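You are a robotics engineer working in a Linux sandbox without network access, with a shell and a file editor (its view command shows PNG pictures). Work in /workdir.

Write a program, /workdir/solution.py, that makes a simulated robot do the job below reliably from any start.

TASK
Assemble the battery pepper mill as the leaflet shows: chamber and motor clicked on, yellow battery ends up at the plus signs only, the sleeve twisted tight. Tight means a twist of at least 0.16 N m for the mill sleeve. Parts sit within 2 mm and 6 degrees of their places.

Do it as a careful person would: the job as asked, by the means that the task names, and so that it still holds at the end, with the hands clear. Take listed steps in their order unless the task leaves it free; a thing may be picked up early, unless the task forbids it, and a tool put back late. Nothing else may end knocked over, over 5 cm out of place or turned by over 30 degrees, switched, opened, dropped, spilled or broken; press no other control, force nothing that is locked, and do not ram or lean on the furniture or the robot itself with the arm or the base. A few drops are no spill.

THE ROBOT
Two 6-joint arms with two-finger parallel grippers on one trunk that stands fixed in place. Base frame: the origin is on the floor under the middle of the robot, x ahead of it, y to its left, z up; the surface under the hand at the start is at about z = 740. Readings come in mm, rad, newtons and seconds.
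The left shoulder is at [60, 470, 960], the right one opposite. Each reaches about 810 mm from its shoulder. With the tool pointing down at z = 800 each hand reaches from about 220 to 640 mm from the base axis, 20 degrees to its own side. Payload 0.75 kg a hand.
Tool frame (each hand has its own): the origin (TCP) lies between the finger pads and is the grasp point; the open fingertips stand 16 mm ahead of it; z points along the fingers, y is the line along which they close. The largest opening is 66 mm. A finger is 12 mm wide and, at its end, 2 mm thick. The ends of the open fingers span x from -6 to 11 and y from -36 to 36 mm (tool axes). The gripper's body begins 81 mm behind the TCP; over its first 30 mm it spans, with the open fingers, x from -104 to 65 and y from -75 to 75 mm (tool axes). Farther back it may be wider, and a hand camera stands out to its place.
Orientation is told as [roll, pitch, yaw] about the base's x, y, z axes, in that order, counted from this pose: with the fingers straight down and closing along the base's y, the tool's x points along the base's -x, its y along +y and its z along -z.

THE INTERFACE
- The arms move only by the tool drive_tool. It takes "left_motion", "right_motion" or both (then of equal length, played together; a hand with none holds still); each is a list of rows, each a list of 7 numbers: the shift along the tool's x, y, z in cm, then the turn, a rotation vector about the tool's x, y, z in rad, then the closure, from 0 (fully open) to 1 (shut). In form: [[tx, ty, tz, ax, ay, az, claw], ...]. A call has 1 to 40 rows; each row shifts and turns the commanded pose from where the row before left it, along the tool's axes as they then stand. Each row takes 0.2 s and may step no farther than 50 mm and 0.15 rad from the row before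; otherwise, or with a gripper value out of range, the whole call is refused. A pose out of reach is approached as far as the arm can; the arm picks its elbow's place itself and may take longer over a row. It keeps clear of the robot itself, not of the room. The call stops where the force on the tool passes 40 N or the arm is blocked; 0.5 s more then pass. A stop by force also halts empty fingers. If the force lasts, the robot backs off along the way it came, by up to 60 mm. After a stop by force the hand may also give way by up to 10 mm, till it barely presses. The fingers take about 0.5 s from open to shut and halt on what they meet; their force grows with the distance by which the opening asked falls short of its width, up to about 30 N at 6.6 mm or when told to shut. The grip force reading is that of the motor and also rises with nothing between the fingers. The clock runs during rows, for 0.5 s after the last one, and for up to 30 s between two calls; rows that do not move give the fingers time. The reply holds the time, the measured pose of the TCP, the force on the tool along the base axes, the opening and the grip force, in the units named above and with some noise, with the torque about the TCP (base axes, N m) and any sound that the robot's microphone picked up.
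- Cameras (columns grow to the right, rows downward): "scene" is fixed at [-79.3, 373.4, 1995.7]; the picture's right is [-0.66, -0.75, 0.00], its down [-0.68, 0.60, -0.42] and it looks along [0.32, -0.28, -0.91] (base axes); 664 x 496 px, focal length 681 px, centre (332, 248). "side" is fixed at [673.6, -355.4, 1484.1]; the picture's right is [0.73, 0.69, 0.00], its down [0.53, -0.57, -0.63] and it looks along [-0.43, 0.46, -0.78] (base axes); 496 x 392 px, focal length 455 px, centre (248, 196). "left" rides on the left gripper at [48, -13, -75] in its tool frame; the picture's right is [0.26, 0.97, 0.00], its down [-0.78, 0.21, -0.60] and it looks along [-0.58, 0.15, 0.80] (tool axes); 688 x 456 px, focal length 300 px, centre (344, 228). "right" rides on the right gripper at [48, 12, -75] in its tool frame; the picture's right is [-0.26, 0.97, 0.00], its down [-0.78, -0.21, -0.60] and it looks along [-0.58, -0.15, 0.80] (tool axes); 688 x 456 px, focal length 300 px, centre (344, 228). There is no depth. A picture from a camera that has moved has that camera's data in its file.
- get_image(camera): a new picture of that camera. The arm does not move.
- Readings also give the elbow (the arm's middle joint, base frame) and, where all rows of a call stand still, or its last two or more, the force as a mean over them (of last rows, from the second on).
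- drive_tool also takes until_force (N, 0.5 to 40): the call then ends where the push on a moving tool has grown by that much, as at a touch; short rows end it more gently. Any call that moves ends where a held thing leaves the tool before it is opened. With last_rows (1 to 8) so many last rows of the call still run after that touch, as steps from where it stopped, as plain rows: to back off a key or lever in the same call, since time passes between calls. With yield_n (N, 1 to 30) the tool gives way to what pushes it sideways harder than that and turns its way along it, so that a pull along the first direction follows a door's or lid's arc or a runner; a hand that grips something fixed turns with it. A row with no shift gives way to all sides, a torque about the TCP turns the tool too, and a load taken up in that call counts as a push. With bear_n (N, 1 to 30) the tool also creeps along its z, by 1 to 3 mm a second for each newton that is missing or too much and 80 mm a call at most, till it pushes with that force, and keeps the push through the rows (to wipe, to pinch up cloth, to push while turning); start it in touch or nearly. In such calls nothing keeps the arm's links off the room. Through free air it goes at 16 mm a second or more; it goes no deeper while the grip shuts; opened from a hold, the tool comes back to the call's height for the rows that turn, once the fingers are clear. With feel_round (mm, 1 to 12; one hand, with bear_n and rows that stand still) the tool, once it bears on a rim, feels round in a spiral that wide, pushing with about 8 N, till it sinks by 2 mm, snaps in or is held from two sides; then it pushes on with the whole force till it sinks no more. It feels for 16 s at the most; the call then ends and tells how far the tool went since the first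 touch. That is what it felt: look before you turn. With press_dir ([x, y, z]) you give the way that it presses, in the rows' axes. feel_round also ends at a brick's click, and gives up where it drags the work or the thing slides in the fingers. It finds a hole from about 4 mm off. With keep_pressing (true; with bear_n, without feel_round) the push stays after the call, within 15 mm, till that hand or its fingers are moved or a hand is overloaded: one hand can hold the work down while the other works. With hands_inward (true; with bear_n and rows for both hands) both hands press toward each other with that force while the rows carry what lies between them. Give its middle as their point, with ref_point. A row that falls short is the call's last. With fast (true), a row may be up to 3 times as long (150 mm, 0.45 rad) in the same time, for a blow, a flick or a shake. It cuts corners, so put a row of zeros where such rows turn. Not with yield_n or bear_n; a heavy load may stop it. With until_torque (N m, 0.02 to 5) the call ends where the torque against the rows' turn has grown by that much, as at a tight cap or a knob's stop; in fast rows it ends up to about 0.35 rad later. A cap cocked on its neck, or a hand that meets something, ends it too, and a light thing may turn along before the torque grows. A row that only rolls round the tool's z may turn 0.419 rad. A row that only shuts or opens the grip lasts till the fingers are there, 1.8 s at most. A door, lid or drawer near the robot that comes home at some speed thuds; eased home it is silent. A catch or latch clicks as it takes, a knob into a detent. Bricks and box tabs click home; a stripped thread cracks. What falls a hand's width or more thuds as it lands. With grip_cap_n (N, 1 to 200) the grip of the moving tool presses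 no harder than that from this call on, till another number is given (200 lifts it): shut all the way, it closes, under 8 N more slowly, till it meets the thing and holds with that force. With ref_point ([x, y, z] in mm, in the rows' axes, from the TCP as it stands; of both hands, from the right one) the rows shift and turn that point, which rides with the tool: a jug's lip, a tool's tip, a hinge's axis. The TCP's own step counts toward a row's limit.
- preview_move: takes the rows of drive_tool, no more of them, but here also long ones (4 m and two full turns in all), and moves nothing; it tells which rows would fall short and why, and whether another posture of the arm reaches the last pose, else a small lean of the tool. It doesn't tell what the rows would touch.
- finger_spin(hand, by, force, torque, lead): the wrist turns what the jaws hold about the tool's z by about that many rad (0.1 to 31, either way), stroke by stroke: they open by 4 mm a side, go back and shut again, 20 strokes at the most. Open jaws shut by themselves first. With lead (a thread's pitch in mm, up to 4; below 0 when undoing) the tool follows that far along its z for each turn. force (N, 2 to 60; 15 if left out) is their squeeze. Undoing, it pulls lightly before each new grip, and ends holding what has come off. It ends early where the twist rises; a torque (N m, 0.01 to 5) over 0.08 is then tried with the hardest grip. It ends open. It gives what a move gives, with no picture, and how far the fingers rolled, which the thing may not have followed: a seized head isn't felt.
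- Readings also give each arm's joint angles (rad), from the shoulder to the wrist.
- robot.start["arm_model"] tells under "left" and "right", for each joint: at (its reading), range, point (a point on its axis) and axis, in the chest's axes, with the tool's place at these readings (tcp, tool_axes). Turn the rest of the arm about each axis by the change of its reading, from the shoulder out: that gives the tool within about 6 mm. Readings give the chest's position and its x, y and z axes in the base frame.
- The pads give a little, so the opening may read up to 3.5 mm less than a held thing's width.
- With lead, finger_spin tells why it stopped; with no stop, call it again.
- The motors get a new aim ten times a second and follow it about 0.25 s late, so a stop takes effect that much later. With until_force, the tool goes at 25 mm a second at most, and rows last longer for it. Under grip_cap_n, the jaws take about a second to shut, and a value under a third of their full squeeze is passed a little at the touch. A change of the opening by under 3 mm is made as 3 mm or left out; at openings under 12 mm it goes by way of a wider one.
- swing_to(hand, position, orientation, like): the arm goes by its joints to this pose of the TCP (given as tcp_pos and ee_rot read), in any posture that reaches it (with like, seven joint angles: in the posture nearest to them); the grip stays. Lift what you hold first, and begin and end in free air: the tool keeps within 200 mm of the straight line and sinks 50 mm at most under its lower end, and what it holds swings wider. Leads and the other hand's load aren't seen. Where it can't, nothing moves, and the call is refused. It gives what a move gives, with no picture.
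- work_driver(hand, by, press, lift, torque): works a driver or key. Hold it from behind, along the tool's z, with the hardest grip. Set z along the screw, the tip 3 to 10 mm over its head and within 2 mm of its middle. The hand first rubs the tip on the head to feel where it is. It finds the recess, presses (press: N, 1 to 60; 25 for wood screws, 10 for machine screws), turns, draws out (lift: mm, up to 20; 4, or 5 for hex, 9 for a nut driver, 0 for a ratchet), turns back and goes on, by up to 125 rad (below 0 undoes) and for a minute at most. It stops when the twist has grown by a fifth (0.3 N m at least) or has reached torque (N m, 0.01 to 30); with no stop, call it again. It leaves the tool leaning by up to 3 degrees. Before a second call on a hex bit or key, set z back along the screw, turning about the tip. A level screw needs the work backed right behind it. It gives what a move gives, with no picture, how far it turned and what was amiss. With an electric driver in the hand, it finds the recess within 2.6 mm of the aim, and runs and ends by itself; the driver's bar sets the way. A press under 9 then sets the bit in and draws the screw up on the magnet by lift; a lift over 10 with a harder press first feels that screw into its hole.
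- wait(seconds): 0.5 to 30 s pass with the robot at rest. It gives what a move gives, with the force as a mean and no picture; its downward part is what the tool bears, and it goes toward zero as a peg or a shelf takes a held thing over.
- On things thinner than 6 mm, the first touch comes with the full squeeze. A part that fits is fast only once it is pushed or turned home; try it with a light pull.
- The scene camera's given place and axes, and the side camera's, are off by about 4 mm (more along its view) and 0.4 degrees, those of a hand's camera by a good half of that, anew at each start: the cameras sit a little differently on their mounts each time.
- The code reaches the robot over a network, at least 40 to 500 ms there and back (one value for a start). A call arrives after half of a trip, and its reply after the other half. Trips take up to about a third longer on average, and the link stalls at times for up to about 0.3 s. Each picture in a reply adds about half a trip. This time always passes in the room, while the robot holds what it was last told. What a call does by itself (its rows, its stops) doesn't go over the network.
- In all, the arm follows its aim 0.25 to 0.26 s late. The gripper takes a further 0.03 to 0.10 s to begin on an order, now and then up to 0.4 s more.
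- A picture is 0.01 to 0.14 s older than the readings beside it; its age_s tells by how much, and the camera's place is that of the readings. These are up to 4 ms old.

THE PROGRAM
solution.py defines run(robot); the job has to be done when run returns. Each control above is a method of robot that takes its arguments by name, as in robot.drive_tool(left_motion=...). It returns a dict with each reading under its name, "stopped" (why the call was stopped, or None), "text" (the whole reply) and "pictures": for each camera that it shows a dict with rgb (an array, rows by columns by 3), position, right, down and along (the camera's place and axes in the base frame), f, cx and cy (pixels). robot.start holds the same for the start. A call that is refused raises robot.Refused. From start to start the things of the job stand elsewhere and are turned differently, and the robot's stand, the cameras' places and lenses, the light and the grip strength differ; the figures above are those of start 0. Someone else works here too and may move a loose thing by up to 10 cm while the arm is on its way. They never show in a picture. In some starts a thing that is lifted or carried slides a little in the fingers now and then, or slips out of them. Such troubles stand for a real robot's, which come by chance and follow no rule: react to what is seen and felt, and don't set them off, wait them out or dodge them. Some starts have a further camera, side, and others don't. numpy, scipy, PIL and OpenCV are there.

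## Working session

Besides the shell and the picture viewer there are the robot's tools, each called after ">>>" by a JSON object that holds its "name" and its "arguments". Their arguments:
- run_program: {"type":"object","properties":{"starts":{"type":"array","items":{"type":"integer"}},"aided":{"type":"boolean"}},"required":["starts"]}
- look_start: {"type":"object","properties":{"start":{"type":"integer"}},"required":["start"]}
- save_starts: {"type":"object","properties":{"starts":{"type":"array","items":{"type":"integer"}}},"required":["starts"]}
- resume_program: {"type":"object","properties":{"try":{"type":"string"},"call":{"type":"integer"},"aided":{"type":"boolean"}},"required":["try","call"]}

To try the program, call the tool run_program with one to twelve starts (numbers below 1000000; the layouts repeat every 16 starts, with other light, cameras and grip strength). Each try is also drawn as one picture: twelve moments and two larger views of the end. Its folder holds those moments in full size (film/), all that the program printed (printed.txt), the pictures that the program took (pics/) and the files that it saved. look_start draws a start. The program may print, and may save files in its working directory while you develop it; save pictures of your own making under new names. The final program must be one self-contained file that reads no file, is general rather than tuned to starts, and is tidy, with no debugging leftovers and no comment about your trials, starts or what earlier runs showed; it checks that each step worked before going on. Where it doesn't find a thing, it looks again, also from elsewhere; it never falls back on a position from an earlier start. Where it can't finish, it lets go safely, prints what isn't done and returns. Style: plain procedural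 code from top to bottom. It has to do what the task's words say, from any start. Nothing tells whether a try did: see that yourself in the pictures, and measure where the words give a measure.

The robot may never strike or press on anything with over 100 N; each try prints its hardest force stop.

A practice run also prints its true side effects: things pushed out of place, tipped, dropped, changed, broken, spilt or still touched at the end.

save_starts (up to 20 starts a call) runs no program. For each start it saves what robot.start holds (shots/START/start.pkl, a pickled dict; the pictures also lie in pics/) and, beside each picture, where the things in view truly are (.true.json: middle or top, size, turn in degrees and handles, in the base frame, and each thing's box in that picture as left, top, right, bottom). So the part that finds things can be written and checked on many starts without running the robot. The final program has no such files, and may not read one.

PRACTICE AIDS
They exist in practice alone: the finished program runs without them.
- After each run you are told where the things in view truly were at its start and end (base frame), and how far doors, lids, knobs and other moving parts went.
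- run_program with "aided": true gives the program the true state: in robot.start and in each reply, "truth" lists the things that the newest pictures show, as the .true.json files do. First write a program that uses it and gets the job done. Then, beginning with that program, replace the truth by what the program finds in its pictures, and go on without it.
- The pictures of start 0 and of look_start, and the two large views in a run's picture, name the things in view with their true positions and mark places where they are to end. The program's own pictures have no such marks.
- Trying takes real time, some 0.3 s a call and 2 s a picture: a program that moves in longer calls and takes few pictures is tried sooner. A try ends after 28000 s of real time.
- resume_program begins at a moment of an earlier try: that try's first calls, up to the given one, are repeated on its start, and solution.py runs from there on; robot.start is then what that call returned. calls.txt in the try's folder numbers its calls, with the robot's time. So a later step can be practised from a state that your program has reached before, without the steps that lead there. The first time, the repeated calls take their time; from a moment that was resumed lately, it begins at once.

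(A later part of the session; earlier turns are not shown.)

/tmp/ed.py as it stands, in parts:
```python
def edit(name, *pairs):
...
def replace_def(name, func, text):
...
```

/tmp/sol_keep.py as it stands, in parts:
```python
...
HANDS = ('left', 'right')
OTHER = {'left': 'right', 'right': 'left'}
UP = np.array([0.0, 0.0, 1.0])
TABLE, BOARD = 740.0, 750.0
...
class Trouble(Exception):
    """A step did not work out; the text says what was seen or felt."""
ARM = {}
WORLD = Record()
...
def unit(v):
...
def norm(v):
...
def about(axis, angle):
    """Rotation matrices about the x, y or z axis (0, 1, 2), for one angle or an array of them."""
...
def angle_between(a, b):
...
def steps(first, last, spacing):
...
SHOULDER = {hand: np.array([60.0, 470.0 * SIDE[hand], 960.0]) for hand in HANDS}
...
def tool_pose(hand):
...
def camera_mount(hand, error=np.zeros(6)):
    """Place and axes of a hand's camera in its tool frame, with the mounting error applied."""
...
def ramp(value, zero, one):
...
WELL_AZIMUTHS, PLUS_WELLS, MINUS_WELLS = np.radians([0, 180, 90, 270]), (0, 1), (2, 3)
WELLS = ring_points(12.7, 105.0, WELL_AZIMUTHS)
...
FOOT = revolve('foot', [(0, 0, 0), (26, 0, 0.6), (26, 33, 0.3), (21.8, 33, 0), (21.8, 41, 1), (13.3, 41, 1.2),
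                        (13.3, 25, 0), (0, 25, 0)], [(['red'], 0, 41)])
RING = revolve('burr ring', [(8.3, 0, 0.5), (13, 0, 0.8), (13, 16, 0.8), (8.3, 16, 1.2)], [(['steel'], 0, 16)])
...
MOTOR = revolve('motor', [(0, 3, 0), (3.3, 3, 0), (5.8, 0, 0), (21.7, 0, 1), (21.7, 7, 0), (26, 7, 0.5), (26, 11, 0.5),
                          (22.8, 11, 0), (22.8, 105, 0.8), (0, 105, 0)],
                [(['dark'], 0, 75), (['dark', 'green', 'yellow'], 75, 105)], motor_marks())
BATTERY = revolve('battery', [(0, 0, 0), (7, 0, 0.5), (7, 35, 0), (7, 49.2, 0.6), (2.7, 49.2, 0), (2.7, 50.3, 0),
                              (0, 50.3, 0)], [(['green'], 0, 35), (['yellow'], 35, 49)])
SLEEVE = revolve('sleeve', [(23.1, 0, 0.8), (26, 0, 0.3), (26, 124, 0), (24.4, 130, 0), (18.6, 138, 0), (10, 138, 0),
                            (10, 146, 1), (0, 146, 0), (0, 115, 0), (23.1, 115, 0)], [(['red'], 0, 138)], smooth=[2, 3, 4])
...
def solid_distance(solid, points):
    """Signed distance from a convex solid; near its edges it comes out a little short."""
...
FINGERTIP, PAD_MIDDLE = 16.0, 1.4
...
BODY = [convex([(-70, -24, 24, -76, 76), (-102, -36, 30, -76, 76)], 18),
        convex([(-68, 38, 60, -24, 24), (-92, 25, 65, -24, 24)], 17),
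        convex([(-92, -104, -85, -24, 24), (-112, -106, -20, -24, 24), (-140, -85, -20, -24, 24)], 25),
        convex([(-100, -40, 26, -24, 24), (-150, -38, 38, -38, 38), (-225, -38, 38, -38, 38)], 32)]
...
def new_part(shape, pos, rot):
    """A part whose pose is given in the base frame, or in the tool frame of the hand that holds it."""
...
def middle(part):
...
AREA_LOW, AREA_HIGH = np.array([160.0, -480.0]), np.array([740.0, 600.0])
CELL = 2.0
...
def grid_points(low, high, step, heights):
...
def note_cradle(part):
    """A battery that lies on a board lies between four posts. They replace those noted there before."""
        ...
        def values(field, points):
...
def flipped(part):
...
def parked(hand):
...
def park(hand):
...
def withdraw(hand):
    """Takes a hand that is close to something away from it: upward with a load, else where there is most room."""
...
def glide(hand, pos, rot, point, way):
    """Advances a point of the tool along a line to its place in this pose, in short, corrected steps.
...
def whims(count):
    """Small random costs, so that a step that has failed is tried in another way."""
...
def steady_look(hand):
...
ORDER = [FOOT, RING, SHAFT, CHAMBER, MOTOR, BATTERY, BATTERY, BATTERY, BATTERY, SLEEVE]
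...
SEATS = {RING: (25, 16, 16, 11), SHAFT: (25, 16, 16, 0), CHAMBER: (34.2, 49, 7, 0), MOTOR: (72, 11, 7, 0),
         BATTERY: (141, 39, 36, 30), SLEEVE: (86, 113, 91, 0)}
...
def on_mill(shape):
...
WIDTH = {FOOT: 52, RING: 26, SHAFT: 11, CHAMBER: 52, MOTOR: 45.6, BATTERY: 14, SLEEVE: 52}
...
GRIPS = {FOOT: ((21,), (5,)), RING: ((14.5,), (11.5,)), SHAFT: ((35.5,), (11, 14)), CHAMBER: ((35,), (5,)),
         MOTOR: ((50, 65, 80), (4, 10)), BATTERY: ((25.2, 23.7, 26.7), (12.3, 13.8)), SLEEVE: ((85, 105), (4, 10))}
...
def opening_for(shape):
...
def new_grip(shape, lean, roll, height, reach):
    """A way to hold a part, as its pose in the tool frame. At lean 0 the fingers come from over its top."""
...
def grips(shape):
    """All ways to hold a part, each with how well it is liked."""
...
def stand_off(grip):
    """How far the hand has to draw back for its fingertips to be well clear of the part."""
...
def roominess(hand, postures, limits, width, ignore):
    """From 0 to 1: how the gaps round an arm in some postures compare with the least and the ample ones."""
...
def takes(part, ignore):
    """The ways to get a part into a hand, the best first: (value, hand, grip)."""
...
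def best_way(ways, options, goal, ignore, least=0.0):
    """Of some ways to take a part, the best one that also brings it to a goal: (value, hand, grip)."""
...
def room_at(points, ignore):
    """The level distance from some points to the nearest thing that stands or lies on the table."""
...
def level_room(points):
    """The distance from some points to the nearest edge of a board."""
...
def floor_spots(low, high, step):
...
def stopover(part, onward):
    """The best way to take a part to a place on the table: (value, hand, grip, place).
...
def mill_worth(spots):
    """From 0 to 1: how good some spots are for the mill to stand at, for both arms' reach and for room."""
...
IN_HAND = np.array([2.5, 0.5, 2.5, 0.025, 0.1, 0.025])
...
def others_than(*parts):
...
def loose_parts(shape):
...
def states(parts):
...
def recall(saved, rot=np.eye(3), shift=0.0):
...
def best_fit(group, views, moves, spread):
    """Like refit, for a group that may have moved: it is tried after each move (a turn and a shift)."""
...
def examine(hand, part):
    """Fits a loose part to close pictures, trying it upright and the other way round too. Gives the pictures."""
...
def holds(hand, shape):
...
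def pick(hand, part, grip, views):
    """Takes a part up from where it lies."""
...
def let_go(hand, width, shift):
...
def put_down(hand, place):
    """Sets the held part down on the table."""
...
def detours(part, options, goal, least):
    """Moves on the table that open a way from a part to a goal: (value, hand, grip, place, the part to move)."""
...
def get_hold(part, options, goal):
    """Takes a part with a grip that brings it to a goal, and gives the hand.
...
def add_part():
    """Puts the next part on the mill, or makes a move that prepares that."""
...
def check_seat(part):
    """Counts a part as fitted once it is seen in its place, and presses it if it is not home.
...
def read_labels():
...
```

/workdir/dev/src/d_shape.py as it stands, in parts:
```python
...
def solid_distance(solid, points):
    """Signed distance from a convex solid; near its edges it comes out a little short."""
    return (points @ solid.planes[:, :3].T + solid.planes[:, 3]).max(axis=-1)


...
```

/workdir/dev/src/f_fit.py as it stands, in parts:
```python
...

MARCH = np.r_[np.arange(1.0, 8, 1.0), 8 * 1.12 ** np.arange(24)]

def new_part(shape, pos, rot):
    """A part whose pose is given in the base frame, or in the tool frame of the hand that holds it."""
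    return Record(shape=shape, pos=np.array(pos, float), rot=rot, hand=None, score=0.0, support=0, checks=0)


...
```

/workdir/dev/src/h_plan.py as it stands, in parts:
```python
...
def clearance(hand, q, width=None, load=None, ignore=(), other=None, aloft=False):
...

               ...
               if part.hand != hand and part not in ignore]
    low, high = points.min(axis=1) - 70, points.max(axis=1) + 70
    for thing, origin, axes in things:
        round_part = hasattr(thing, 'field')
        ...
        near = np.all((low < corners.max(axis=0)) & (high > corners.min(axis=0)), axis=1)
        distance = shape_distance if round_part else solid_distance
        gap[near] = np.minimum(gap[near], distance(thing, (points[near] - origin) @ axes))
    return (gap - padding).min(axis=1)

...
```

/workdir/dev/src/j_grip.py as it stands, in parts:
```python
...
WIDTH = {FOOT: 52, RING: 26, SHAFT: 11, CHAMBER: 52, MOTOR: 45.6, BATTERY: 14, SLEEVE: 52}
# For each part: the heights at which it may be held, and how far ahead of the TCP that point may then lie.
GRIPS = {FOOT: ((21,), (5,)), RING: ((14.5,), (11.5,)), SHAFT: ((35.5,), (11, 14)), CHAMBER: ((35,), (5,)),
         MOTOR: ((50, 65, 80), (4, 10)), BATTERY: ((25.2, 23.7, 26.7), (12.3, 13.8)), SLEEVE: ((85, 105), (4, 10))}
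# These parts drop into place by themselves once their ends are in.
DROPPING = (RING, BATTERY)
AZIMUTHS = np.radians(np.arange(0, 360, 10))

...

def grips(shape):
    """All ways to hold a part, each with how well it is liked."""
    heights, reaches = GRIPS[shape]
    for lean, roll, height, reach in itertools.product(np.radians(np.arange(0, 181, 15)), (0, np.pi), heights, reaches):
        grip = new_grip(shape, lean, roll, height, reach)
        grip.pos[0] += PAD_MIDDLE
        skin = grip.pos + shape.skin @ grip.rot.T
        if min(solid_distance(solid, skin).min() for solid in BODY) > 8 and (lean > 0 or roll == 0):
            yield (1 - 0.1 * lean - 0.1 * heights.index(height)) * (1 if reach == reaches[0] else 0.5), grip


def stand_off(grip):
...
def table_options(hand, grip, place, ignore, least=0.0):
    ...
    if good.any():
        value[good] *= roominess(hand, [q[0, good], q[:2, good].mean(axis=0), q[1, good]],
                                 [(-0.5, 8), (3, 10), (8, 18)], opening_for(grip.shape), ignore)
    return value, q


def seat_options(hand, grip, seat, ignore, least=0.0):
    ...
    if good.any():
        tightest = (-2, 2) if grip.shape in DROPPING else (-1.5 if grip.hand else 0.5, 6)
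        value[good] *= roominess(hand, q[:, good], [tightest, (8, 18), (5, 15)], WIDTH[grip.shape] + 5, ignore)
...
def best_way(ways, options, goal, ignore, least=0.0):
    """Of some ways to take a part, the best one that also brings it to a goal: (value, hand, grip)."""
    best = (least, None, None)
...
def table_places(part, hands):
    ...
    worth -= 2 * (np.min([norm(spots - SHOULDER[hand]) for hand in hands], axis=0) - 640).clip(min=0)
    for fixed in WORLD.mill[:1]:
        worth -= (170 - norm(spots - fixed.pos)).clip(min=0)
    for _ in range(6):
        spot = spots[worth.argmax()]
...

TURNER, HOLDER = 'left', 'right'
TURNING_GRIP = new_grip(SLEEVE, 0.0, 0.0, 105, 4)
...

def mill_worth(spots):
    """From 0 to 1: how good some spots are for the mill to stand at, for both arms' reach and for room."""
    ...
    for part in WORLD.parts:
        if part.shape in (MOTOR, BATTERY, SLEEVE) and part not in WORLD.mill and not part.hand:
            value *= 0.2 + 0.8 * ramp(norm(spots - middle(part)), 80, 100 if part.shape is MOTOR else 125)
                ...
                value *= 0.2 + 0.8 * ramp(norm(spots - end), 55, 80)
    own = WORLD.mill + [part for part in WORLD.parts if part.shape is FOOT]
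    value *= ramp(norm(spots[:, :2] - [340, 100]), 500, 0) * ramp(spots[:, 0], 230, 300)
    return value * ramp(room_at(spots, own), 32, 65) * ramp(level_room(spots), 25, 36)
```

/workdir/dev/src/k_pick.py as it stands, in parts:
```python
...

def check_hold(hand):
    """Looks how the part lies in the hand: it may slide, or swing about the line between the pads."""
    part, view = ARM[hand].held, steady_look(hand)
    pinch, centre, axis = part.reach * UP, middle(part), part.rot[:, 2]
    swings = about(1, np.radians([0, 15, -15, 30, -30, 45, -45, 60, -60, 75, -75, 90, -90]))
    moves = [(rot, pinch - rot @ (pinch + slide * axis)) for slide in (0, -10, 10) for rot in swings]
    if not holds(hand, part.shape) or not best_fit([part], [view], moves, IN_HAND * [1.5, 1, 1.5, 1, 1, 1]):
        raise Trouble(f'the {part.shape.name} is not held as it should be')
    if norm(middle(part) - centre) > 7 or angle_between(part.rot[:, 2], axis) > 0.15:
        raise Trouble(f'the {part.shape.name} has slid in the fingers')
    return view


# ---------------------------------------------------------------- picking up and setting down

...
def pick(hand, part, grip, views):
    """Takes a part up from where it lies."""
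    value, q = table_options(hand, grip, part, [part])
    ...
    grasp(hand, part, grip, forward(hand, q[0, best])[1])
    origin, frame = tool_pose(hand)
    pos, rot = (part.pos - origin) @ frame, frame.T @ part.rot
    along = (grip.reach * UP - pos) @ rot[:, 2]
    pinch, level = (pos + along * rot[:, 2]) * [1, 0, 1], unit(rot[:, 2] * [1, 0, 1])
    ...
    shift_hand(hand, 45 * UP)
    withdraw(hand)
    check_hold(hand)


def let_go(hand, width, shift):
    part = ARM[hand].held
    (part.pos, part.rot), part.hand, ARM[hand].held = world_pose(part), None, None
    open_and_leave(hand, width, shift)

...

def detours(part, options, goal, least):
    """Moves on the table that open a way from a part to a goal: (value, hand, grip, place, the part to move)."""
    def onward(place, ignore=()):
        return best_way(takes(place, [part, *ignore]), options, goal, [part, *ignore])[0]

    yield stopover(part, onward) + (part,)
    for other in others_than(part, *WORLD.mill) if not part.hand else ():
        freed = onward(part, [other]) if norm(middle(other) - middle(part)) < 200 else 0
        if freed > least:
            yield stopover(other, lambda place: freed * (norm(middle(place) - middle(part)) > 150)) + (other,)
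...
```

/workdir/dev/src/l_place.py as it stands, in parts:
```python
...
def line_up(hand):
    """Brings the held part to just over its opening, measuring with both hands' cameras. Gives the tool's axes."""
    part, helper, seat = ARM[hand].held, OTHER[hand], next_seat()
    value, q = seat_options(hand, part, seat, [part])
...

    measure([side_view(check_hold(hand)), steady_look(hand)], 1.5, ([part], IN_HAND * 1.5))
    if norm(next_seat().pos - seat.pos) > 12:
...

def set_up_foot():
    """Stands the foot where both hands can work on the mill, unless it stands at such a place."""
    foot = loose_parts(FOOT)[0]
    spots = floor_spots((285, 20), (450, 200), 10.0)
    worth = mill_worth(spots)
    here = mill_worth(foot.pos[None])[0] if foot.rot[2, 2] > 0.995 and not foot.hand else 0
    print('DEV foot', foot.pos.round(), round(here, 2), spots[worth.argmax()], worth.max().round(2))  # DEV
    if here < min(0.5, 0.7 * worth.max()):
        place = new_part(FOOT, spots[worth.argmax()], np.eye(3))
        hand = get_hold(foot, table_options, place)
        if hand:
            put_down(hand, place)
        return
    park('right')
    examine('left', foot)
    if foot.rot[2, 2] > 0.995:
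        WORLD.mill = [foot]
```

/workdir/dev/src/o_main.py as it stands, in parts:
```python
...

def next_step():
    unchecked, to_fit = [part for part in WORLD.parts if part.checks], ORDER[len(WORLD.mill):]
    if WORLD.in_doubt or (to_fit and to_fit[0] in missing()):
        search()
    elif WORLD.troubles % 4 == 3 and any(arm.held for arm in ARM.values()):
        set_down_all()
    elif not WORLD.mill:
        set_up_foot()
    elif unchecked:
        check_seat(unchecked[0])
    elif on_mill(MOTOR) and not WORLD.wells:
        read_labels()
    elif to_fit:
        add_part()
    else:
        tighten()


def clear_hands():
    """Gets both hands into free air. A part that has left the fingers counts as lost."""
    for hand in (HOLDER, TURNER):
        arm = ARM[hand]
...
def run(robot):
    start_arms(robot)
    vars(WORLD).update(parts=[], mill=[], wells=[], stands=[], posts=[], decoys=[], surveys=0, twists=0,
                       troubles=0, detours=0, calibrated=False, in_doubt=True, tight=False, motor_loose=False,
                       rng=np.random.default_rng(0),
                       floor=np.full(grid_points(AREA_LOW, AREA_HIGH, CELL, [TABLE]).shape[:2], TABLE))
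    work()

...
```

```bash
cd /workdir && cat > /tmp/e1.py <<'E'
exec(open('/workdir/dev/ed.py').read())
edit('f_', "np.arange(24)]", "np.arange(28)]")
edit('f_', "hand=None, score=0.0, support=0, checks=0)", "hand=None, score=0.0, support=0, checks=0,\n                  slipping=False)")
replace_def('j_', 'next_seat', '''def seat_on(foot, shape, well=None):
    """Where a part belongs over the foot. The batteries for the minus wells go in upside down."""
    height, clear, entry, release = SEATS[shape]
    seat = new_part(shape, foot.pos + height * foot.rot[:, 2], foot.rot)
    if shape is BATTERY:
        seat.pos += on_mill(MOTOR).rot @ (WELLS[well] * [1, 1, 0])
        seat = seat if well in PLUS_WELLS else flipped(seat)
    seat.clear, seat.hover, seat.entry, seat.release = clear, clear + 25, entry, release
    return seat


def next_seat():
    count, shape = len(WORLD.mill), ORDER[len(WORLD.mill)]
    return seat_on(WORLD.mill[0], shape, WORLD.wells[count - ORDER.index(BATTERY)] if shape is BATTERY else None)
''')
edit('j_', """MOTOR: ((50, 65, 80), (4, 10)), BATTERY: ((25.2, 23.7, 26.7), (12.3, 13.8)), SLEEVE: ((85, 105), (4, 10))}
# These parts drop into place by themselves once their ends are in.
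DROPPING = (RING, BATTERY)
""", """MOTOR: ((50, 65, 80, 95, 25), (4, 10)), BATTERY: ((25.2, 28.2, 22.2, 38, 12), (12.3, 13.8)),
         SLEEVE: ((85, 105, 65, 118, 25), (4, 10))}
# These parts drop into place by themselves once their ends are in. For each: the least and an ample gap
# between the fingers and the mill.
DROPPING = {RING: (-2, 2), BATTERY: (0, 3)}
""")
replace_def('j_', 'grips', '''def grips(shape):
    """All ways to hold a part, each with how well it is liked. A big part should not point at the hand's camera."""
    heights, reaches = GRIPS[shape]
    for lean, roll, height, reach in itertools.product(np.radians(steps(0, 180, 15)), (0, np.pi), heights, reaches):
        grip = new_grip(shape, lean, roll, height, reach)
        grip.pos[0] += PAD_MIDDLE
        skin = grip.pos + shape.skin @ grip.rot.T
        in_the_way = shape.height > 100 and abs(grip.rot[:, 2] @ unit(camera_mount('left')[0] * [1, 0, 1])) > 0.9
        if min(solid_distance(solid, skin).min() for solid in BODY) > 8 and (lean > 0 or roll == 0):
            yield (1 - 0.1 * lean) * 0.87 ** heights.index(height) * 0.5 ** (in_the_way + reaches.index(reach)), grip
''')
edit('j_', """        value[good] *= roominess(hand, [q[0, good], q[:2, good].mean(axis=0), q[1, good]],
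                                 [(-0.5, 8), (3, 10), (8, 18)], opening_for(grip.shape), ignore)
""", """        value[good] *= roominess(hand, [q[0, good], q[:2, good].mean(axis=0), q[1, good]],
                                 [(-0.5, 8), (3, 10), (8, 18)], opening_for(grip.shape), ignore)
        if grip.shape is BATTERY:
            value[good] *= roominess(hand, [q[0, good]], [(0.5, 1.5)], WIDTH[BATTERY], ignore)
""")
edit('j_', "tightest = (-2, 2) if grip.shape in DROPPING else (-1.5 if grip.hand else 0.5, 6)", "tightest = DROPPING.get(grip.shape, (-1.5 if grip.hand else 0.5, 6))")
edit('j_', """    for fixed in WORLD.mill[:1]:
        worth -= (170 - norm(spots - fixed.pos)).clip(min=0)
""", """    worth -= (170 - norm(spots - mill_site(part).pos)).clip(min=0)
""")
edit('j_', "def mill_worth(spots):", "def mill_worth(spots, ignore):")
edit('j_', "and part not in WORLD.mill and not part.hand:", "and part not in ignore and not part.hand:")
edit('j_', """    own = WORLD.mill + [part for part in WORLD.parts if part.shape is FOOT]
""", "")
edit('j_', """    return value * ramp(room_at(spots, own), 32, 65) * ramp(level_room(spots), 25, 36)
""", '''    return value * ramp(room_at(spots, ignore), 32, 65) * ramp(level_room(spots), 25, 36)


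def mill_site(*ignore):
    """The foot, if it stands well where it is, or else the best place for it."""
    if WORLD.mill:
        return WORLD.mill[0]
    feet, spots = loose_parts(FOOT), floor_spots((285, 20), (450, 200), 10.0)
    worth = mill_worth(spots, [*feet, *ignore])
    for foot in feet:
        if foot.rot[2, 2] > 0.995 and not foot.hand:
            if mill_worth(foot.pos[None], [foot, *ignore])[0] >= min(0.5, 0.7 * worth.max()):
                return foot
    return new_part(FOOT, spots[worth.argmax()], np.eye(3))
''')
replace_def('l_', 'set_up_foot', '''def set_up_foot():
    """Stands the foot where both hands can work on the mill, unless it stands at such a place."""
    foot, site = loose_parts(FOOT)[0], mill_site()
    print('DEV foot', foot.pos.round(), site.pos.round())  # DEV
    if site is foot:
        park('right')
        examine('left', foot)
        WORLD.mill = [foot] * int(foot.rot[2, 2] > 0.995)
    else:
        hand = get_hold(foot, table_options, site)
        if hand:
            put_down(hand, site)


def may_roll(part):
    """Whether a part lies aslant, with one end on a board, so that a touch of the board can set it rolling."""
    return part.shape in (MOTOR, SLEEVE) and not part.hand and 0.09 < abs(part.rot[2, 2]) < 0.5


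def secure(part):
    """Moves a part that may roll away to a level place, if it can be taken well."""
    seat = seat_on(mill_site(part), part.shape)
    value, hand, grip, place = stopover(part, lambda place: best_way(takes(place, [part]), seat_options, seat, [part])[0])
    print('DEV secure', part.shape.name, value, hand, place and (middle(place), place.rot[:, 2]))  # DEV
    WORLD.securings += 1
    if value > 0.1:
        park(OTHER[hand])
        pick(hand, part, grip, examine(hand, part))
        put_down(hand, place)
''')
replace_def('k_', 'check_hold', '''def check_hold(hand):
    """Looks how the part lies in the hand: it may slide, or swing about the line between the pads."""
    part, view = ARM[hand].held, steady_look(hand)
    pinch, centre, axis = part.reach * UP, middle(part), part.rot[:, 2]
    swings = about(1, np.radians([0, 15, -15, 30, -30, 45, -45, 60, -60, 75, -75, 90, -90]))
    moves = [(rot, pinch + slide - rot @ pinch) for slide in (0, 10 * axis, -10 * axis, 7 * UP) for rot in swings]
    seen = holds(hand, part.shape) and best_fit([part], [view], moves, IN_HAND * [1.5, 1, 1.5, 1, 1, 1])
    part.slipping = not seen or depth_of_grip(part) < 1.0
    if part.slipping:
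        raise Trouble(f'the {part.shape.name} is not held as it should be')
    if norm(middle(part) - centre) > 7 or angle_between(part.rot[:, 2], axis) > 0.15:
        raise Trouble(f'the {part.shape.name} has slid in the fingers')
    return view
''')
edit('k_', "def check_hold(hand):", '''def depth_of_grip(part):
    """How far behind the fingertips a held part's axis passes between the pads."""
    points = part.pos + steps(0, part.shape.height, 1)[:, None] * part.rot[:, 2]
    return FINGERTIP - points[np.abs(points[:, 0] - PAD_MIDDLE) < 8, 2].min(initial=np.inf)


def check_hold(hand):''')
edit('k_', """    origin, frame = tool_pose(hand)
    pos, rot = (part.pos - origin) @ frame, frame.T @ part.rot
""", """    (origin, frame), lying = tool_pose(hand), states([part])
    pos, rot = (part.pos - origin) @ frame, frame.T @ part.rot
""")
edit('k_', '''    withdraw(hand)
    check_hold(hand)
''', '''    withdraw(hand)
    if not attempt(lambda: check_hold(hand)):
        if holds(hand, part.shape):
            glide(hand, origin, frame, np.zeros(3), -UP)
            let_go(hand, opening_for(part.shape), -stand_off(grip) * frame[:, 2])
            recall(lying)
        raise Trouble(f'the {part.shape.name} has to be taken anew')
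''')
edit('k_', '"""Takes a part up from where it lies."""', '"""Takes a part up from where it lies. If it does not stay put in the fingers, it is lowered back."""')
replace_def('o_', 'next_step', '''def next_step():
    unchecked, to_fit = [part for part in WORLD.parts if part.checks], ORDER[len(WORLD.mill):]
    held = [arm.held for arm in ARM.values() if arm.held]
    aslant = [part for part in WORLD.parts if may_roll(part) and part.shape not in to_fit[:1]]
    if any(part.slipping or part.shape not in to_fit[:1] or WORLD.troubles % 4 == 3 for part in held):
        set_down_all()
    elif WORLD.in_doubt or (to_fit and to_fit[0] in missing()):
        search()
    elif aslant and not held and WORLD.securings < 3:
        secure(aslant[0])
    elif not WORLD.mill:
        set_up_foot()
    elif unchecked:
        check_seat(unchecked[0])
    elif on_mill(MOTOR) and not WORLD.wells:
        read_labels()
    elif to_fit:
        add_part()
    else:
        tighten()
''')
edit('o_', """    vars(WORLD).update(parts=[], mill=[], wells=[], stands=[], posts=[], decoys=[], surveys=0, twists=0,
                       troubles=0, detours=0, calibrated=False, in_doubt=True, tight=False, motor_loose=False,
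                       rng=np.random.default_rng(0),
                       floor=np.full(grid_points(AREA_LOW, AREA_HIGH, CELL, [TABLE]).shape[:2], TABLE))
""", """    WORLD.parts, WORLD.mill, WORLD.wells, WORLD.stands, WORLD.posts, WORLD.decoys = [], [], [], [], [], []
    WORLD.surveys = WORLD.securings = WORLD.detours = WORLD.twists = WORLD.troubles = 0
    WORLD.calibrated, WORLD.in_doubt, WORLD.tight, WORLD.motor_loose = False, True, False, False
    WORLD.floor = np.full(grid_points(AREA_LOW, AREA_HIGH, CELL, [TABLE]).shape[:2], TABLE)
    WORLD.rng = np.random.default_rng(0)
""")
E
python3 /tmp/e1.py; cat dev/ed.py; grep -n -B1 -A8 "def camera_mount" dev/src/*.py; grep -n -A6 "def flipped" dev/src/*.py; cat dev/h.py
```

```text
def edit(name, *pairs):
    import glob
    p=glob.glob('/workdir/dev/src/%s*.py'%name)[0]; s=open(p).read()
    for a,b in zip(pairs[::2],pairs[1::2]):
        assert s.count(a)==1,(name,s.count(a),a)
        s=s.replace(a,b)
    open(p,'w').write(s)
def replace_def(name, func, text):
    import glob,re
    p=glob.glob('/workdir/dev/src/%s*.py'%name)[0]; s=open(p).read()
    m=re.search(r'^def %s\(.*?(?=^\S|\Z)'%func, s[0:], re.S|re.M)
    a=m.start(); m2=re.search(r'\n\n\n', s[a:]); b=a+m2.start()+3 if m2 else len(s)
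    s=s[:a]+(text.strip('\n')+'\n\n\n' if text.strip() else '')+s[b:]
    open(p,'w').write(s)
dev/src/d_cam.py-2-
dev/src/d_cam.py:3:def camera_mount(hand, error=np.zeros(6)):
dev/src/d_cam.py-4-    """Place and axes of a hand's camera in its tool frame, with the mounting error applied."""
dev/src/d_cam.py-5-    s = SIDE[hand]
dev/src/d_cam.py-6-    along = unit(np.array([-0.5769, 0.1527 * s, 0.8024]))
dev/src/d_cam.py-7-    right = unit(np.cross([0.0, 0.0, s], along) * -s)
dev/src/d_cam.py-8-    axes = np.stack([right, np.cross(along, right), along], axis=1)
dev/src/d_cam.py-9-    return np.array([47.65, -12.7 * s, -75.05]) + error[:3], turn(error[3:]) @ axes
dev/src/d_cam.py-10-
dev/src/d_cam.py-11-
dev/src/g_find.py:190:def flipped(part):
dev/src/g_find.py-191-    rot = part.rot @ about(0, np.pi)
dev/src/g_find.py-192-    return new_part(part.shape, middle(part) - rot[:, 2] * part.shape.height / 2, rot)
dev/src/g_find.py-193-
dev/src/g_find.py-194-
dev/src/g_find.py-195-def is_resting(part):
dev/src/g_find.py-196-    return TABLE - 4 < middle(part)[2] - resting_height(part.shape, part.rot[:, 2]) < BOARD + 4
def T(az,dip,roll): return tool_axes(*np.radians([az,dip,roll]))
def snap(c,tag):
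    v=look(c); v.tag=tag; print('pic',len(VIEWS)-1,c,tag,v.n); return v
def state(tag=''):
    print('STATE',tag,'t',WORLD.reply['t'],[(p.shape.name,middle(p).round(1).tolist()) for p in WORLD.mill])
def guarded(f):
    def g(robot):
        try: f(robot)
        except Exception: print(traceback.format_exc())
        dump_views()
    return g
_fit_groups=fit_groups
FITS=[]
def fit_groups(groups,views,*a,**k):
    r=_fit_groups(groups,views,*a,**k)
    if LOUD: FITS.append(([Record(**vars(p)) for g,_ in groups for p in g],[v.index for v in views]))
    return r
_dump_views=dump_views
def dump_views():
    _dump_views(); dump('fits',FITS)
def step_done():
    pause(); WORLD.nstep=getattr(WORLD,'nstep',0)+1; checkpoint('%d'%WORLD.nstep); print('=== mill',len(WORLD.mill),WORLD.mill and WORLD.mill[0].pos.round(1),'cpu %.0f'%time.process_time(),'MB',__import__('resource').getrusage(0).ru_maxrss//1024); dump_views()
_run=run
```

```bash
cd /workdir && cat > /tmp/e2.py <<'E'
exec(open('/workdir/dev/ed.py').read())
edit('k_', """    moves = [(rot, pinch + slide - rot @ pinch) for slide in (0, 10 * axis, -10 * axis, 7 * UP) for rot in swings]
""", """    moves = [(rot, pinch + outward * UP - rot @ (pinch + slide * axis))
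             for slide, outward in ((0, 0), (-10, 0), (10, 0), (0, 8)) for rot in swings]
""")
edit('k_', "not seen or depth_of_grip(part) < 1.0", "not (seen and between_pads(part))")
replace_def('k_', 'depth_of_grip', '''def between_pads(part):
    """Whether the axis of a held part passes behind the fingertips."""
    points = part.pos + steps(0, part.shape.height, 1)[:, None] * part.rot[:, 2]
    return np.any((np.abs(points[:, 0] - PAD_MIDDLE) < 8) & (points[:, 2] < FINGERTIP))
''')
edit('l_', """    if site is foot:
        park('right')
        examine('left', foot)
        WORLD.mill = [foot] * int(foot.rot[2, 2] > 0.995)
    else:
        hand = get_hold(foot, table_options, site)
        if hand:
            put_down(hand, site)
""", """    if site is not foot:
        hand = get_hold(foot, table_options, site)
        if hand:
            put_down(hand, site)
        return
    park('right')
    examine('left', foot)
    if foot.rot[2, 2] > 0.995:
        WORLD.mill = [foot]
""")
edit('l_', """    seat = seat_on(mill_site(part), part.shape)
    value, hand, grip, place = stopover(part, lambda place: best_way(takes(place, [part]), seat_options, seat, [part])[0])
""", """    seat = seat_on(mill_site(part), part.shape)
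    value, hand, grip, place = stopover(part, lambda place: best_way(takes(place, [part]), seat_options, seat, [part])[0])
""")
edit('o_', "secure(aslant[0])", "secure(aslant[WORLD.securings % len(aslant)])")
E
python3 /tmp/e2.py; cat > dev/g1.py <<'E'
exec(open('dev/load.py').read())
def setup(s):
    n,a,w=undump('dev/cal/%d.pkl'%s); ARM.update(a); vars(WORLD).update(w)
    parts,WORLD.floor,WORLD.stands=undump('dev/cal/f%d.pkl'%s)
    for i,p in enumerate(parts):
        if p.shape is RING and p.rot[2,2]<0: parts[i]=p=flipped(p)
    WORLD.parts=parts; WORLD.posts=[]; [note_cradle(p) for p in parts]
    WORLD.mill=[]; WORLD.decoys=[]; WORLD.in_doubt=False; WORLD.reply={'t':0}; WORLD.wells=[0,1,2,3]; WORLD.troubles=0; WORLD.detours=0; WORLD.rng=np.random.default_rng(0)
    for h in HANDS: ARM[h].read=parked(h); ARM[h].width=66
def nm(h,g):
    if not g: return '--'
    return '%s%d/%g/%.0f'%(h[0],round(np.degrees(np.arccos(-g.rot[2,2]))),g.reach,(np.array([PAD_MIDDLE,0,g.reach])-g.pos)@g.rot[:,2])
if __name__=='__main__':
  for s in map(int,sys.argv[1:]):
    setup(s%16); t=time.time(); foot=[p for p in WORLD.parts if p.shape is FOOT][0]; out='L%d'%s
    for part in [p for p in WORLD.parts if may_roll(p)]:
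        seat=seat_on(mill_site(part),part.shape)
        v,h,g,pl=stopover(part,lambda place: best_way(takes(place,[part]),seat_options,seat,[part])[0])
        out+=' SECURE %s %.2f %s %s t%.0f'%(part.shape.name,v,nm(h,g),pl and (middle(pl).round(),pl.rot[:,2].round(1)),time.time()-t)
        if v>.1: part.pos,part.rot=pl.pos,pl.rot
    pl=mill_site(); out+=' foot %s'%pl.pos[:2].round()
    if pl is not foot:
        v,h,g=best_way(takes(foot,[foot]),table_options,pl,[foot]); out+=' move %.2f %s'%(v,nm(h,g)); foot.pos,foot.rot=pl.pos,pl.rot
    WORLD.mill=[foot]
    for k in ORDER[1:]:
        seat=next_seat()
        for n in range(3):
            (v,h,g),P=max(((best_way(takes(p,[p]),seat_options,seat,[p]),p) for p in loose_parts(k)),key=lambda x:x[0][0])
            out+='|%s %.2f %s'%(k.name[-3:],v,nm(h,g))
            if v>=0.2: break
            t0=time.time(); d=max(detours(P,seat_options,seat,2*v),key=lambda w:w[0]); out+=' DETOUR %.2f %s %s %s t%.0f'%(d[0],nm(d[1],d[2]),d[4].shape.name,middle(d[3]).round() if d[3] else '',time.time()-t0)
            if d[0]<=2*v: break
            d[4].pos,d[4].rot=d[3].pos,d[3].rot
        P.pos,P.rot=seat.pos,seat.rot; WORLD.mill.append(P)
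        if k is MOTOR:
            motor=P; P.rot=about(2,np.random.default_rng(s).random()*np.pi)
            source = SHOULDER['left' if sum(part.pos[1] - motor.pos[1] for part in loose_parts(BATTERY)) > 0 else 'right']
            WORLD.wells = [well for kind in (PLUS_WELLS, MINUS_WELLS) for well in sorted(kind, key=lambda well: (motor.rot @ WELLS[well]) @ (source - motor.pos))]
    print(out,'t%.0f'%(time.time()-t),flush=True)
E
export OMP_NUM_THREADS=1 OPENBLAS_NUM_THREADS=1; (timeout 560 python3 dev/g1.py 4 6 8 0 1 2 5 7 > /tmp/g_a.txt 2>&1 &) ; timeout 560 python3 dev/g1.py 3 9 10 11 12 13 14 15 > /tmp/g_b.txt 2>&1; sleep 5; cat /tmp/g_a.txt /tmp/g_b.txt
```

```text
L4 SECURE motor 0.62 l90/4/50 (array([290., 240., 766.]), array([1., 0., 0.])) t8 foot [305.  60.] move 0.96 l15/5/21|ing 1.00 l0/11.5/14|aft 0.95 l30/11/36|ber 1.00 l0/5/35|tor 0.90 l60/4/50|ery 0.50 r90/12.3/25|ery 0.46 r90/12.3/25|ery 0.17 r90/12.3/22 DETOUR 0.20 r90/12.3/25 battery [ 320. -120.  747.] t34|ery 0.18 r105/12.3/25 DETOUR 0.11 r105/13.8/25 battery [ 320. -120.  747.] t36|eve 0.59 r60/4/105 t153
L6 SECURE motor 0.51 l60/4/95 (array([260., 180., 792.]), array([0., 0., 1.])) t6 foot [372.  83.]|ing 1.00 l0/11.5/14|aft 1.00 l0/11/36|ber 1.00 l0/5/35|tor 1.00 l0/4/50|ery 0.51 r90/12.3/25|ery 0.50 r90/12.3/25|ery 0.20 r90/12.3/22|ery 0.23 r105/13.8/25|eve 0.87 r60/4/85 t113
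L8 SECURE motor 0.71 l60/4/50 (array([485., 135., 792.]), array([0., 0., 1.])) t6 foot [315. 100.] move 0.97 l15/5/21|ing 1.00 l0/11.5/14|aft 0.97 l15/11/36|ber 0.97 l15/5/35|tor 1.00 l0/4/50|ery 0.50 r90/12.3/25|ery 0.49 r90/12.3/25|ery 0.26 r90/12.3/22|ery 0.25 r90/12.3/22|eve 0.63 r90/4/85 t120
L0 foot [365. 100.] move 1.00 l0/5/21|ing 1.00 l0/11.5/14|aft 1.00 l0/11/36|ber 1.00 l0/5/35|tor 0.39 l90/4/50|ery 0.52 r90/12.3/25|ery 0.51 r90/12.3/25|ery 0.27 r90/12.3/22|ery 0.26 r90/12.3/22|eve 0.85 r75/4/85 t136
L3 SECURE sleeve 0.19 l135/4/25 (array([260., -75., 766.]), array([-0.5, -0.9,  0. ])) t22 foot [305. 100.] move 1.00 l0/5/21|ing 0.48 l30/11.5/15|aft 1.00 l0/11/36|ber 1.00 l0/5/35|tor 0.31 l90/10/50|ery 0.46 r90/12.3/25|ery 0.44 r90/12.3/25|ery 0.12 r105/13.8/22 DETOUR 0.03 l105/13.8/25 battery [470. 150. 747.] t32|ery 0.04 r90/13.8/25 DETOUR 0.13 l90/12.3/25 battery [470. 150. 747.] t20|ery 0.30 l90/12.3/12|eve 0.44 r105/4/85 t169
L9 SECURE motor 0.87 l75/4/50 (array([260., 180., 766.]), array([1., 0., 0.])) t4 foot [405.  90.] move 0.72 l30/5/21|ing 1.00 l0/11.5/14|aft 0.95 l30/11/36|ber 1.00 l0/5/35|tor 0.90 l60/4/50|ery 0.52 r90/12.3/25|ery 0.49 r90/12.3/25|ery 0.26 r90/12.3/22|ery 0.32 r90/12.3/22|eve 0.08 r90/10/65 DETOUR 0.15 r120/10/65 sleeve [260.   0. 766.] t16 t85
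L10 foot [375. 150.] move 1.00 l0/5/21|ing 1.00 l0/11.5/14|aft 1.00 l0/11/36|ber 1.00 l0/5/35|tor 0.81 l45/4/50|ery 0.50 r90/12.3/25|ery 0.44 r90/12.3/25|ery 0.29 l105/12.3/25|ery 0.08 r90/13.8/25 DETOUR 0.06 r90/13.8/25 battery [ 455. -180.  747.] t31|eve 0.82 r75/4/85 t159
L11 foot [375. 100.] move 1.00 l0/5/21|ing 1.00 l0/11.5/14|aft 1.00 l0/11/36|ber 1.00 l0/5/35|tor 0.92 l45/4/50|ery 0.52 r90/12.3/25|ery 0.50 r90/12.3/25|ery 0.23 r90/12.3/22|ery 0.32 r90/12.3/22|eve 0.85 r75/4/85 t108
```

```bash
cd /workdir && pkill -f dev/g1.py; cat > /tmp/e3.py <<'E'
exec(open('/workdir/dev/ed.py').read())
edit('j_', """            yield (1 - 0.1 * lean) * 0.87 ** heights.index(height) * 0.5 ** (in_the_way + reaches.index(reach)), grip
""", """            balance = 1 / (1 + ((height - heights[0]) / 35) ** 2)
            yield (1 - 0.1 * lean) * balance * 0.5 ** (in_the_way + reaches.index(reach)), grip
""")
edit('j_', "# For each part: the heights at which it may be held, and how far ahead of the TCP that point may then lie.",
 "# For each part: the heights at which it may be held, the best one first, and how far ahead of the TCP\n# that point may then lie.")
replace_def('j_', 'takes', '''def ways_for(options, place, ignore):
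    """The ways to hold a part at a place, the best first: (value, hand, grip)."""
    ways = [(liking * options(hand, grip, place, ignore)[0].max(), hand, grip)
            for liking, grip in grips(place.shape) for hand in HANDS]
    ways = [(value * (1 - whim), hand, grip) for (value, hand, grip), whim in zip(ways, whims(len(ways))) if value > 0]
    return sorted(ways, key=lambda way: -way[0])


def takes(part, ignore):
    return [(1.0, part.hand, part)] if part.hand else ways_for(table_options, part, ignore)
''')
edit('j_', '"""Of some ways to take a part, the best one that also brings it to a goal: (value, hand, grip)."""',
 '"""Of some ways to hold a part, the best one that also serves at a goal: (value, hand, grip)."""')
edit('j_', "TURNER, HOLDER = 'left', 'right'", '''def stopover_toward(part, options, goal):
    """The best stopover for a part that is then to be taken on to a goal."""
    arrivals = ways_for(options, goal, [part])
    return stopover(part, lambda place: best_way(arrivals, table_options, place, [part])[0])


TURNER, HOLDER = 'left', 'right\'''')
replace_def('k_', 'detours', '''def detours(part, options, goal, least):
    """Moves on the table that open a way from a part to a goal: (value, hand, grip, place, the part to move)."""
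    yield stopover_toward(part, options, goal) + (part,)
    for other in others_than(part, *WORLD.mill):
        if not part.hand and norm(middle(other) - middle(part)) < 200:
            freed = best_way(takes(part, [part, other]), options, goal, [part, other])[0]
            if freed > least:
                yield stopover(other, lambda place: freed * (norm(middle(place) - middle(part)) > 150)) + (other,)
''')
edit('l_', """    seat = seat_on(mill_site(part), part.shape)
    value, hand, grip, place = stopover(part, lambda place: best_way(takes(place, [part]), seat_options, seat, [part])[0])
""", """    value, hand, grip, place = stopover_toward(part, seat_options, seat_on(mill_site(part), part.shape))
""")
E
python3 /tmp/e3.py; python3 - <<'E'
s=open('/workdir/dev/g1.py').read()
s=s.replace("""        seat=seat_on(mill_site(part),part.shape)
        v,h,g,pl=stopover(part,lambda place: best_way(takes(place,[part]),seat_options,seat,[part])[0])
""","""        v,h,g,pl=stopover_toward(part,seat_options,seat_on(mill_site(part),part.shape))
""")
open('/workdir/dev/g1.py','w').write(s)
E
cat > /tmp/prof.py <<'E'
exec(open('dev/g1.py').read().split("if __name__")[0])
import cProfile,pstats
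setup(4); b=loose_parts(BATTERY)[0]
t=time.time(); cProfile.run('w=takes(b,[b])','/tmp/p.out'); print(time.time()-t,len(w),len(list(grips(BATTERY))))
pstats.Stats('/tmp/p.out').sort_stats('tottime').print_stats(8)
E
export OMP_NUM_THREADS=1 OPENBLAS_NUM_THREADS=1; python3 /tmp/prof.py | cut -c1-150
```

```text
7.260313272476196 27 250
Sat Dec 26 06:59:19 2026    /tmp/p.out

         1170672 function calls in 7.259 seconds

   Ordered by: internal time
   List reduced from 115 to 8 due to restriction <8>

   ncalls  tottime  percall  cumtime  percall filename:lineno(function)
   142750    3.465    0.000    3.465    0.000 {method 'reduce' of 'numpy.ufunc' objects}
      840    1.393    0.002    6.751    0.008 dev/src/h_plan.py:21(clearance)
    26240    0.749    0.000    3.792    0.000 dev/src/d_shape.py:99(solid_distance)
     7560    0.420    0.000    0.527    0.000 dev/src/d_shape.py:34(shape_distance)
     2340    0.124    0.000    0.288    0.000 dev/src/b_kin.py:45(inverse)
    22920    0.104    0.000    0.125    0.000 dev/src/a_head.py:53(about)
     1680    0.062    0.000    0.190    0.000 dev/src/b_kin.py:18(chain)
```

```bash
cd /workdir && cat > /tmp/e4.py <<'E'
exec(open('/workdir/dev/ed.py').read())
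edit('d_shape', "    return (points @ solid.planes[:, :3].T + solid.planes[:, 3]).max(axis=-1)\n",
"""    heights = solid.planes[:, :3] @ points.reshape(-1, 3).T + solid.planes[:, 3:]
    return heights.max(axis=0).reshape(points.shape[:-1])
""")
edit('h_', """    low, high = points.min(axis=1) - 70, points.max(axis=1) + 70
""", """    coordinates = points.transpose(0, 2, 1).copy()
    low, high = coordinates.min(axis=2) - 70, coordinates.max(axis=2) + 70
""")
edit('h_', """        distance = shape_distance if round_part else solid_distance
        gap[near] = np.minimum(gap[near], distance(thing, (points[near] - origin) @ axes))
""", """        if near.any():
            distance = shape_distance if round_part else solid_distance
            gap[near] = np.minimum(gap[near], distance(thing, (points[near] - origin) @ axes))
""")
E
python3 /tmp/e4.py; export OMP_NUM_THREADS=1 OPENBLAS_NUM_THREADS=1; python3 /tmp/prof.py | cut -c1-150 | grep -v "^$"; (timeout 500 python3 dev/g1.py 4 6 8 0 1 2 5 7 > /tmp/g_a.txt 2>&1 &) ; timeout 500 python3 dev/g1.py 3 9 10 11 12 13 14 15 > /tmp/g_b.txt 2>&1; sleep 5; cat /tmp/g_a.txt /tmp/g_b.txt
```

```text
3.5274007320404053 27 250
Sat Dec 26 06:59:38 2026    /tmp/p.out
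         1200772 function calls in 3.526 seconds
   Ordered by: internal time
   List reduced from 116 to 8 due to restriction <8>
   ncalls  tottime  percall  cumtime  percall filename:lineno(function)
      840    1.249    0.001    3.036    0.004 dev/src/h_plan.py:21(clearance)
    15355    0.376    0.000    0.492    0.000 dev/src/d_shape.py:99(solid_distance)
     3758    0.367    0.000    0.438    0.000 dev/src/d_shape.py:34(shape_distance)
   164625    0.343    0.000    0.343    0.000 {method 'reduce' of 'numpy.ufunc' objects}
     2340    0.119    0.000    0.277    0.000 dev/src/b_kin.py:45(inverse)
    22920    0.103    0.000    0.124    0.000 dev/src/a_head.py:53(about)
     1680    0.059    0.000    0.182    0.000 dev/src/b_kin.py:18(chain)
L4 SECURE motor 0.62 l90/4/50 (array([290., 240., 766.]), array([1., 0., 0.])) t4 foot [305.  60.] move 0.96 l15/5/21|ing 1.00 l0/11.5/14|aft 0.95 l30/11/36|ber 1.00 l0/5/35|tor 0.90 l60/4/50|ery 0.50 r90/12.3/28|ery 0.48 r90/12.3/28|ery 0.22 r90/12.3/22|ery 0.19 r105/12.3/22 DETOUR 0.11 r105/13.8/22 battery [ 320. -120.  747.] t20|eve 0.51 r60/4/105 t63
L6 SECURE motor 0.37 l75/4/65 (array([260., 180., 792.]), array([0., 0., 1.])) t5 foot [372.  83.]|ing 1.00 l0/11.5/14|aft 1.00 l0/11/36|ber 1.00 l0/5/35|tor 1.00 l0/4/50|ery 0.51 r90/12.3/25|ery 0.50 r90/12.3/25|ery 0.27 r90/12.3/22|ery 0.29 r90/12.3/22|eve 0.87 r60/4/85 t62
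L8 SECURE motor 0.71 l60/4/50 (array([485., 135., 792.]), array([0., 0., 1.])) t4 foot [315. 100.] move 0.97 l15/5/21|ing 1.00 l0/11.5/14|aft 0.97 l15/11/36|ber 0.97 l15/5/35|tor 1.00 l0/4/50|ery 0.50 r90/12.3/25|ery 0.49 r90/12.3/22|ery 0.34 r90/12.3/22|ery 0.32 r90/12.3/22|eve 0.63 r90/4/85 t51
L0 foot [365. 100.] move 1.00 l0/5/21|ing 1.00 l0/11.5/14|aft 1.00 l0/11/36|ber 1.00 l0/5/35|tor 0.39 l90/4/50|ery 0.52 r90/12.3/25|ery 0.51 r90/12.3/25|ery 0.35 r90/12.3/22|ery 0.34 r90/12.3/22|eve 0.85 r75/4/85 t57
L1 foot [315. 110.] move 0.97 l15/5/21|ing 0.57 l30/11.5/15|aft 0.97 l15/11/36|ber 1.00 l0/5/35|tor 0.84 l90/4/50|ery 0.51 r90/12.3/25|ery 0.51 r90/12.3/28|ery 0.22 r105/12.3/22|ery 0.13 l90/12.3/22 DETOUR 0.18 l90/12.3/22 battery [470. 180. 747.] t17|eve 0.11 l75/10/85 DETOUR 0.41 r120/4/65 sleeve [260. -60. 766.] t7|eve 0.41 r105/4/85 t74
L2 foot [305.  60.] move 0.97 l15/5/21|ing 1.00 l0/11.5/14|aft 1.00 l0/11/36|ber 1.00 l0/5/35|tor 0.71 l90/4/65|ery 0.47 r90/12.3/25|ery 0.47 r90/12.3/28|ery 0.32 r90/12.3/22|ery 0.39 r90/12.3/22|eve 0.82 r90/4/85 t48
L5 foot [315.  60.] move 0.90 l30/5/21|ing 0.94 l15/11.5/15|aft 0.97 l15/11/36|ber 0.95 l30/5/35|tor 0.63 l90/4/65|ery 0.50 r90/12.3/25|ery 0.49 r90/12.3/25|ery 0.34 r90/12.3/22|ery 0.31 r90/12.3/22|eve 0.66 r90/4/85 t42
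L7 foot [385. 110.] move 0.93 l30/5/21|ing 0.95 l30/11.5/15|aft 0.74 r45/11/35|ber 0.95 l30/5/35|tor 0.38 l90/10/50|ery 0.53 r90/12.3/25|ery 0.53 r90/12.3/25|ery 0.31 r90/12.3/22|ery 0.44 r90/12.3/22|eve 0.85 r60/4/85 t38
L3 SECURE sleeve 0.08 l135/4/25 (array([260., -75., 766.]), array([-0.5, -0.9,  0. ])) t4 foot [305. 100.] move 1.00 l0/5/21|ing 0.48 l30/11.5/15|aft 1.00 l0/11/36|ber 1.00 l0/5/35|tor 0.31 l90/10/50|ery 0.46 r90/12.3/28|ery 0.44 r90/12.3/28|ery 0.16 r105/13.8/22 DETOUR 0.16 r90/12.3/22 battery [275. -75. 747.] t24|ery 0.05 l90/13.8/22 DETOUR 0.14 l90/12.3/22 battery [470. 150. 747.] t16|ery 0.46 l90/12.3/12|eve 0.01 r105/10/105 DETOUR 0.08 l135/4/25 sleeve [425. 210. 766.] t5|eve 0.85 l75/4/85 t99
L9 SECURE motor 0.87 l75/4/50 (array([260., 180., 766.]), array([1., 0., 0.])) t4 foot [405.  90.] move 0.72 l30/5/21|ing 1.00 l0/11.5/14|aft 0.95 l30/11/36|ber 1.00 l0/5/35|tor 0.90 l60/4/50|ery 0.52 r90/12.3/25|ery 0.50 r90/12.3/28|ery 0.34 r90/12.3/22|ery 0.41 r90/12.3/22|eve 0.08 r90/10/65 DETOUR 0.15 r120/10/65 sleeve [260.   0. 766.] t5 t42
L10 foot [375. 150.] move 1.00 l0/5/21|ing 1.00 l0/11.5/14|aft 1.00 l0/11/36|ber 1.00 l0/5/35|tor 0.81 l45/4/50|ery 0.51 r90/12.3/28|ery 0.46 r90/12.3/28|ery 0.38 l90/12.3/22|ery 0.08 r90/13.8/28 DETOUR 0.06 r90/13.8/28 battery [ 455. -180.  747.] t18|eve 0.82 r75/4/85 t74
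L11 foot [375. 100.] move 1.00 l0/5/21|ing 1.00 l0/11.5/14|aft 1.00 l0/11/36|ber 1.00 l0/5/35|tor 0.92 l45/4/50|ery 0.52 r90/12.3/25|ery 0.50 r90/12.3/28|ery 0.31 r90/12.3/22|ery 0.42 r90/12.3/22|eve 0.85 r75/4/85 t44
L12 foot [315.  60.] move 0.97 l15/5/21|ing 1.00 l0/11.5/14|aft 0.00 -- DETOUR 0.20 l105/14/35 burr shaft [350. 300. 758.] t4|aft 0.27 l60/14/36|ber 1.00 l0/5/35|tor 0.63 r60/4/50|ery 0.50 r90/12.3/25|ery 0.48 r90/12.3/25|ery 0.33 r90/12.3/22|ery 0.41 r90/12.3/22|eve 0.85 r75/4/85 t50
L13 foot [405.  80.] move 0.93 l30/5/21|ing 1.00 l0/11.5/14|aft 1.00 l0/11/36|ber 1.00 l0/5/35|tor 0.87 l75/4/50|ery 0.51 r90/12.3/28|ery 0.51 r90/12.3/28|ery 0.34 r90/12.3/22|ery 0.42 r90/12.3/22|eve 0.62 r90/4/85 t41
L14 foot [425. 100.] move 1.00 l0/5/21|ing 1.00 l0/11.5/14|aft 0.95 l30/11/36|ber 1.00 l0/5/35|tor 0.59 l90/4/50|ery 0.48 r90/12.3/28|ery 0.47 r90/12.3/25|ery 0.21 r90/12.3/22|ery 0.40 r90/12.3/22|eve 0.78 r75/4/85 t43
L15 foot [285. 150.] move 0.97 l15/5/21|ing 0.95 l30/11.5/15|aft 1.00 l0/11/36|ber 1.00 l0/5/35|tor 0.65 l90/4/65|ery 0.48 r90/12.3/25|ery 0.30 l90/12.3/28|ery 0.17 r105/13.8/22 DETOUR 0.17 r90/12.3/22 battery [290. -30. 747.] t18|ery 0.11 l105/13.8/22 DETOUR 0.10 l105/13.8/22 battery [290. -30. 747.] t16|eve 0.87 r60/4/85 t80
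```

```bash
cd /workdir && cat > /tmp/edge.py <<'E'
import cv2,json,numpy as np,sys
sys.path.insert(0,'dev'); from mosaic import mosaic
ims=[]
for s in range(16):
    im=cv2.imread(f'shots/{s}/pics/000_scene.png'); d=json.load(open(f'shots/{s}/pics/000_scene.json'))
    R=np.array([d['right'],d['down'],d['along']]); P=np.array(d['position'])
    Y,X=np.meshgrid(np.arange(600,-400,-2.6),np.arange(700,80,-2.6))
    c=(np.stack([X,Y,0*X+740],-1)-P)@R.T
    u=d['cx']+d['f']*c[...,0]/c[...,2]; v=d['cy']+d['f']*c[...,1]/c[...,2]
    o=cv2.remap(im,u.astype(np.float32),v.astype(np.float32),cv2.INTER_LINEAR)
    o=np.clip((o/255.)**.75*265,0,255).astype(np.uint8)
    px=lambda x,y:(int((600-y)/2.6),int((700-x)/2.6))
    cv2.rectangle(o,px(260,-225),px(490,400),(255,255,0),1); cv2.line(o,px(200,600),px(200,-400),(255,0,255),1)
    ims.append(o)
mosaic(ims,'dev/m1.png',4)
E
python3 /tmp/edge.py
```

```text
(no output)
```

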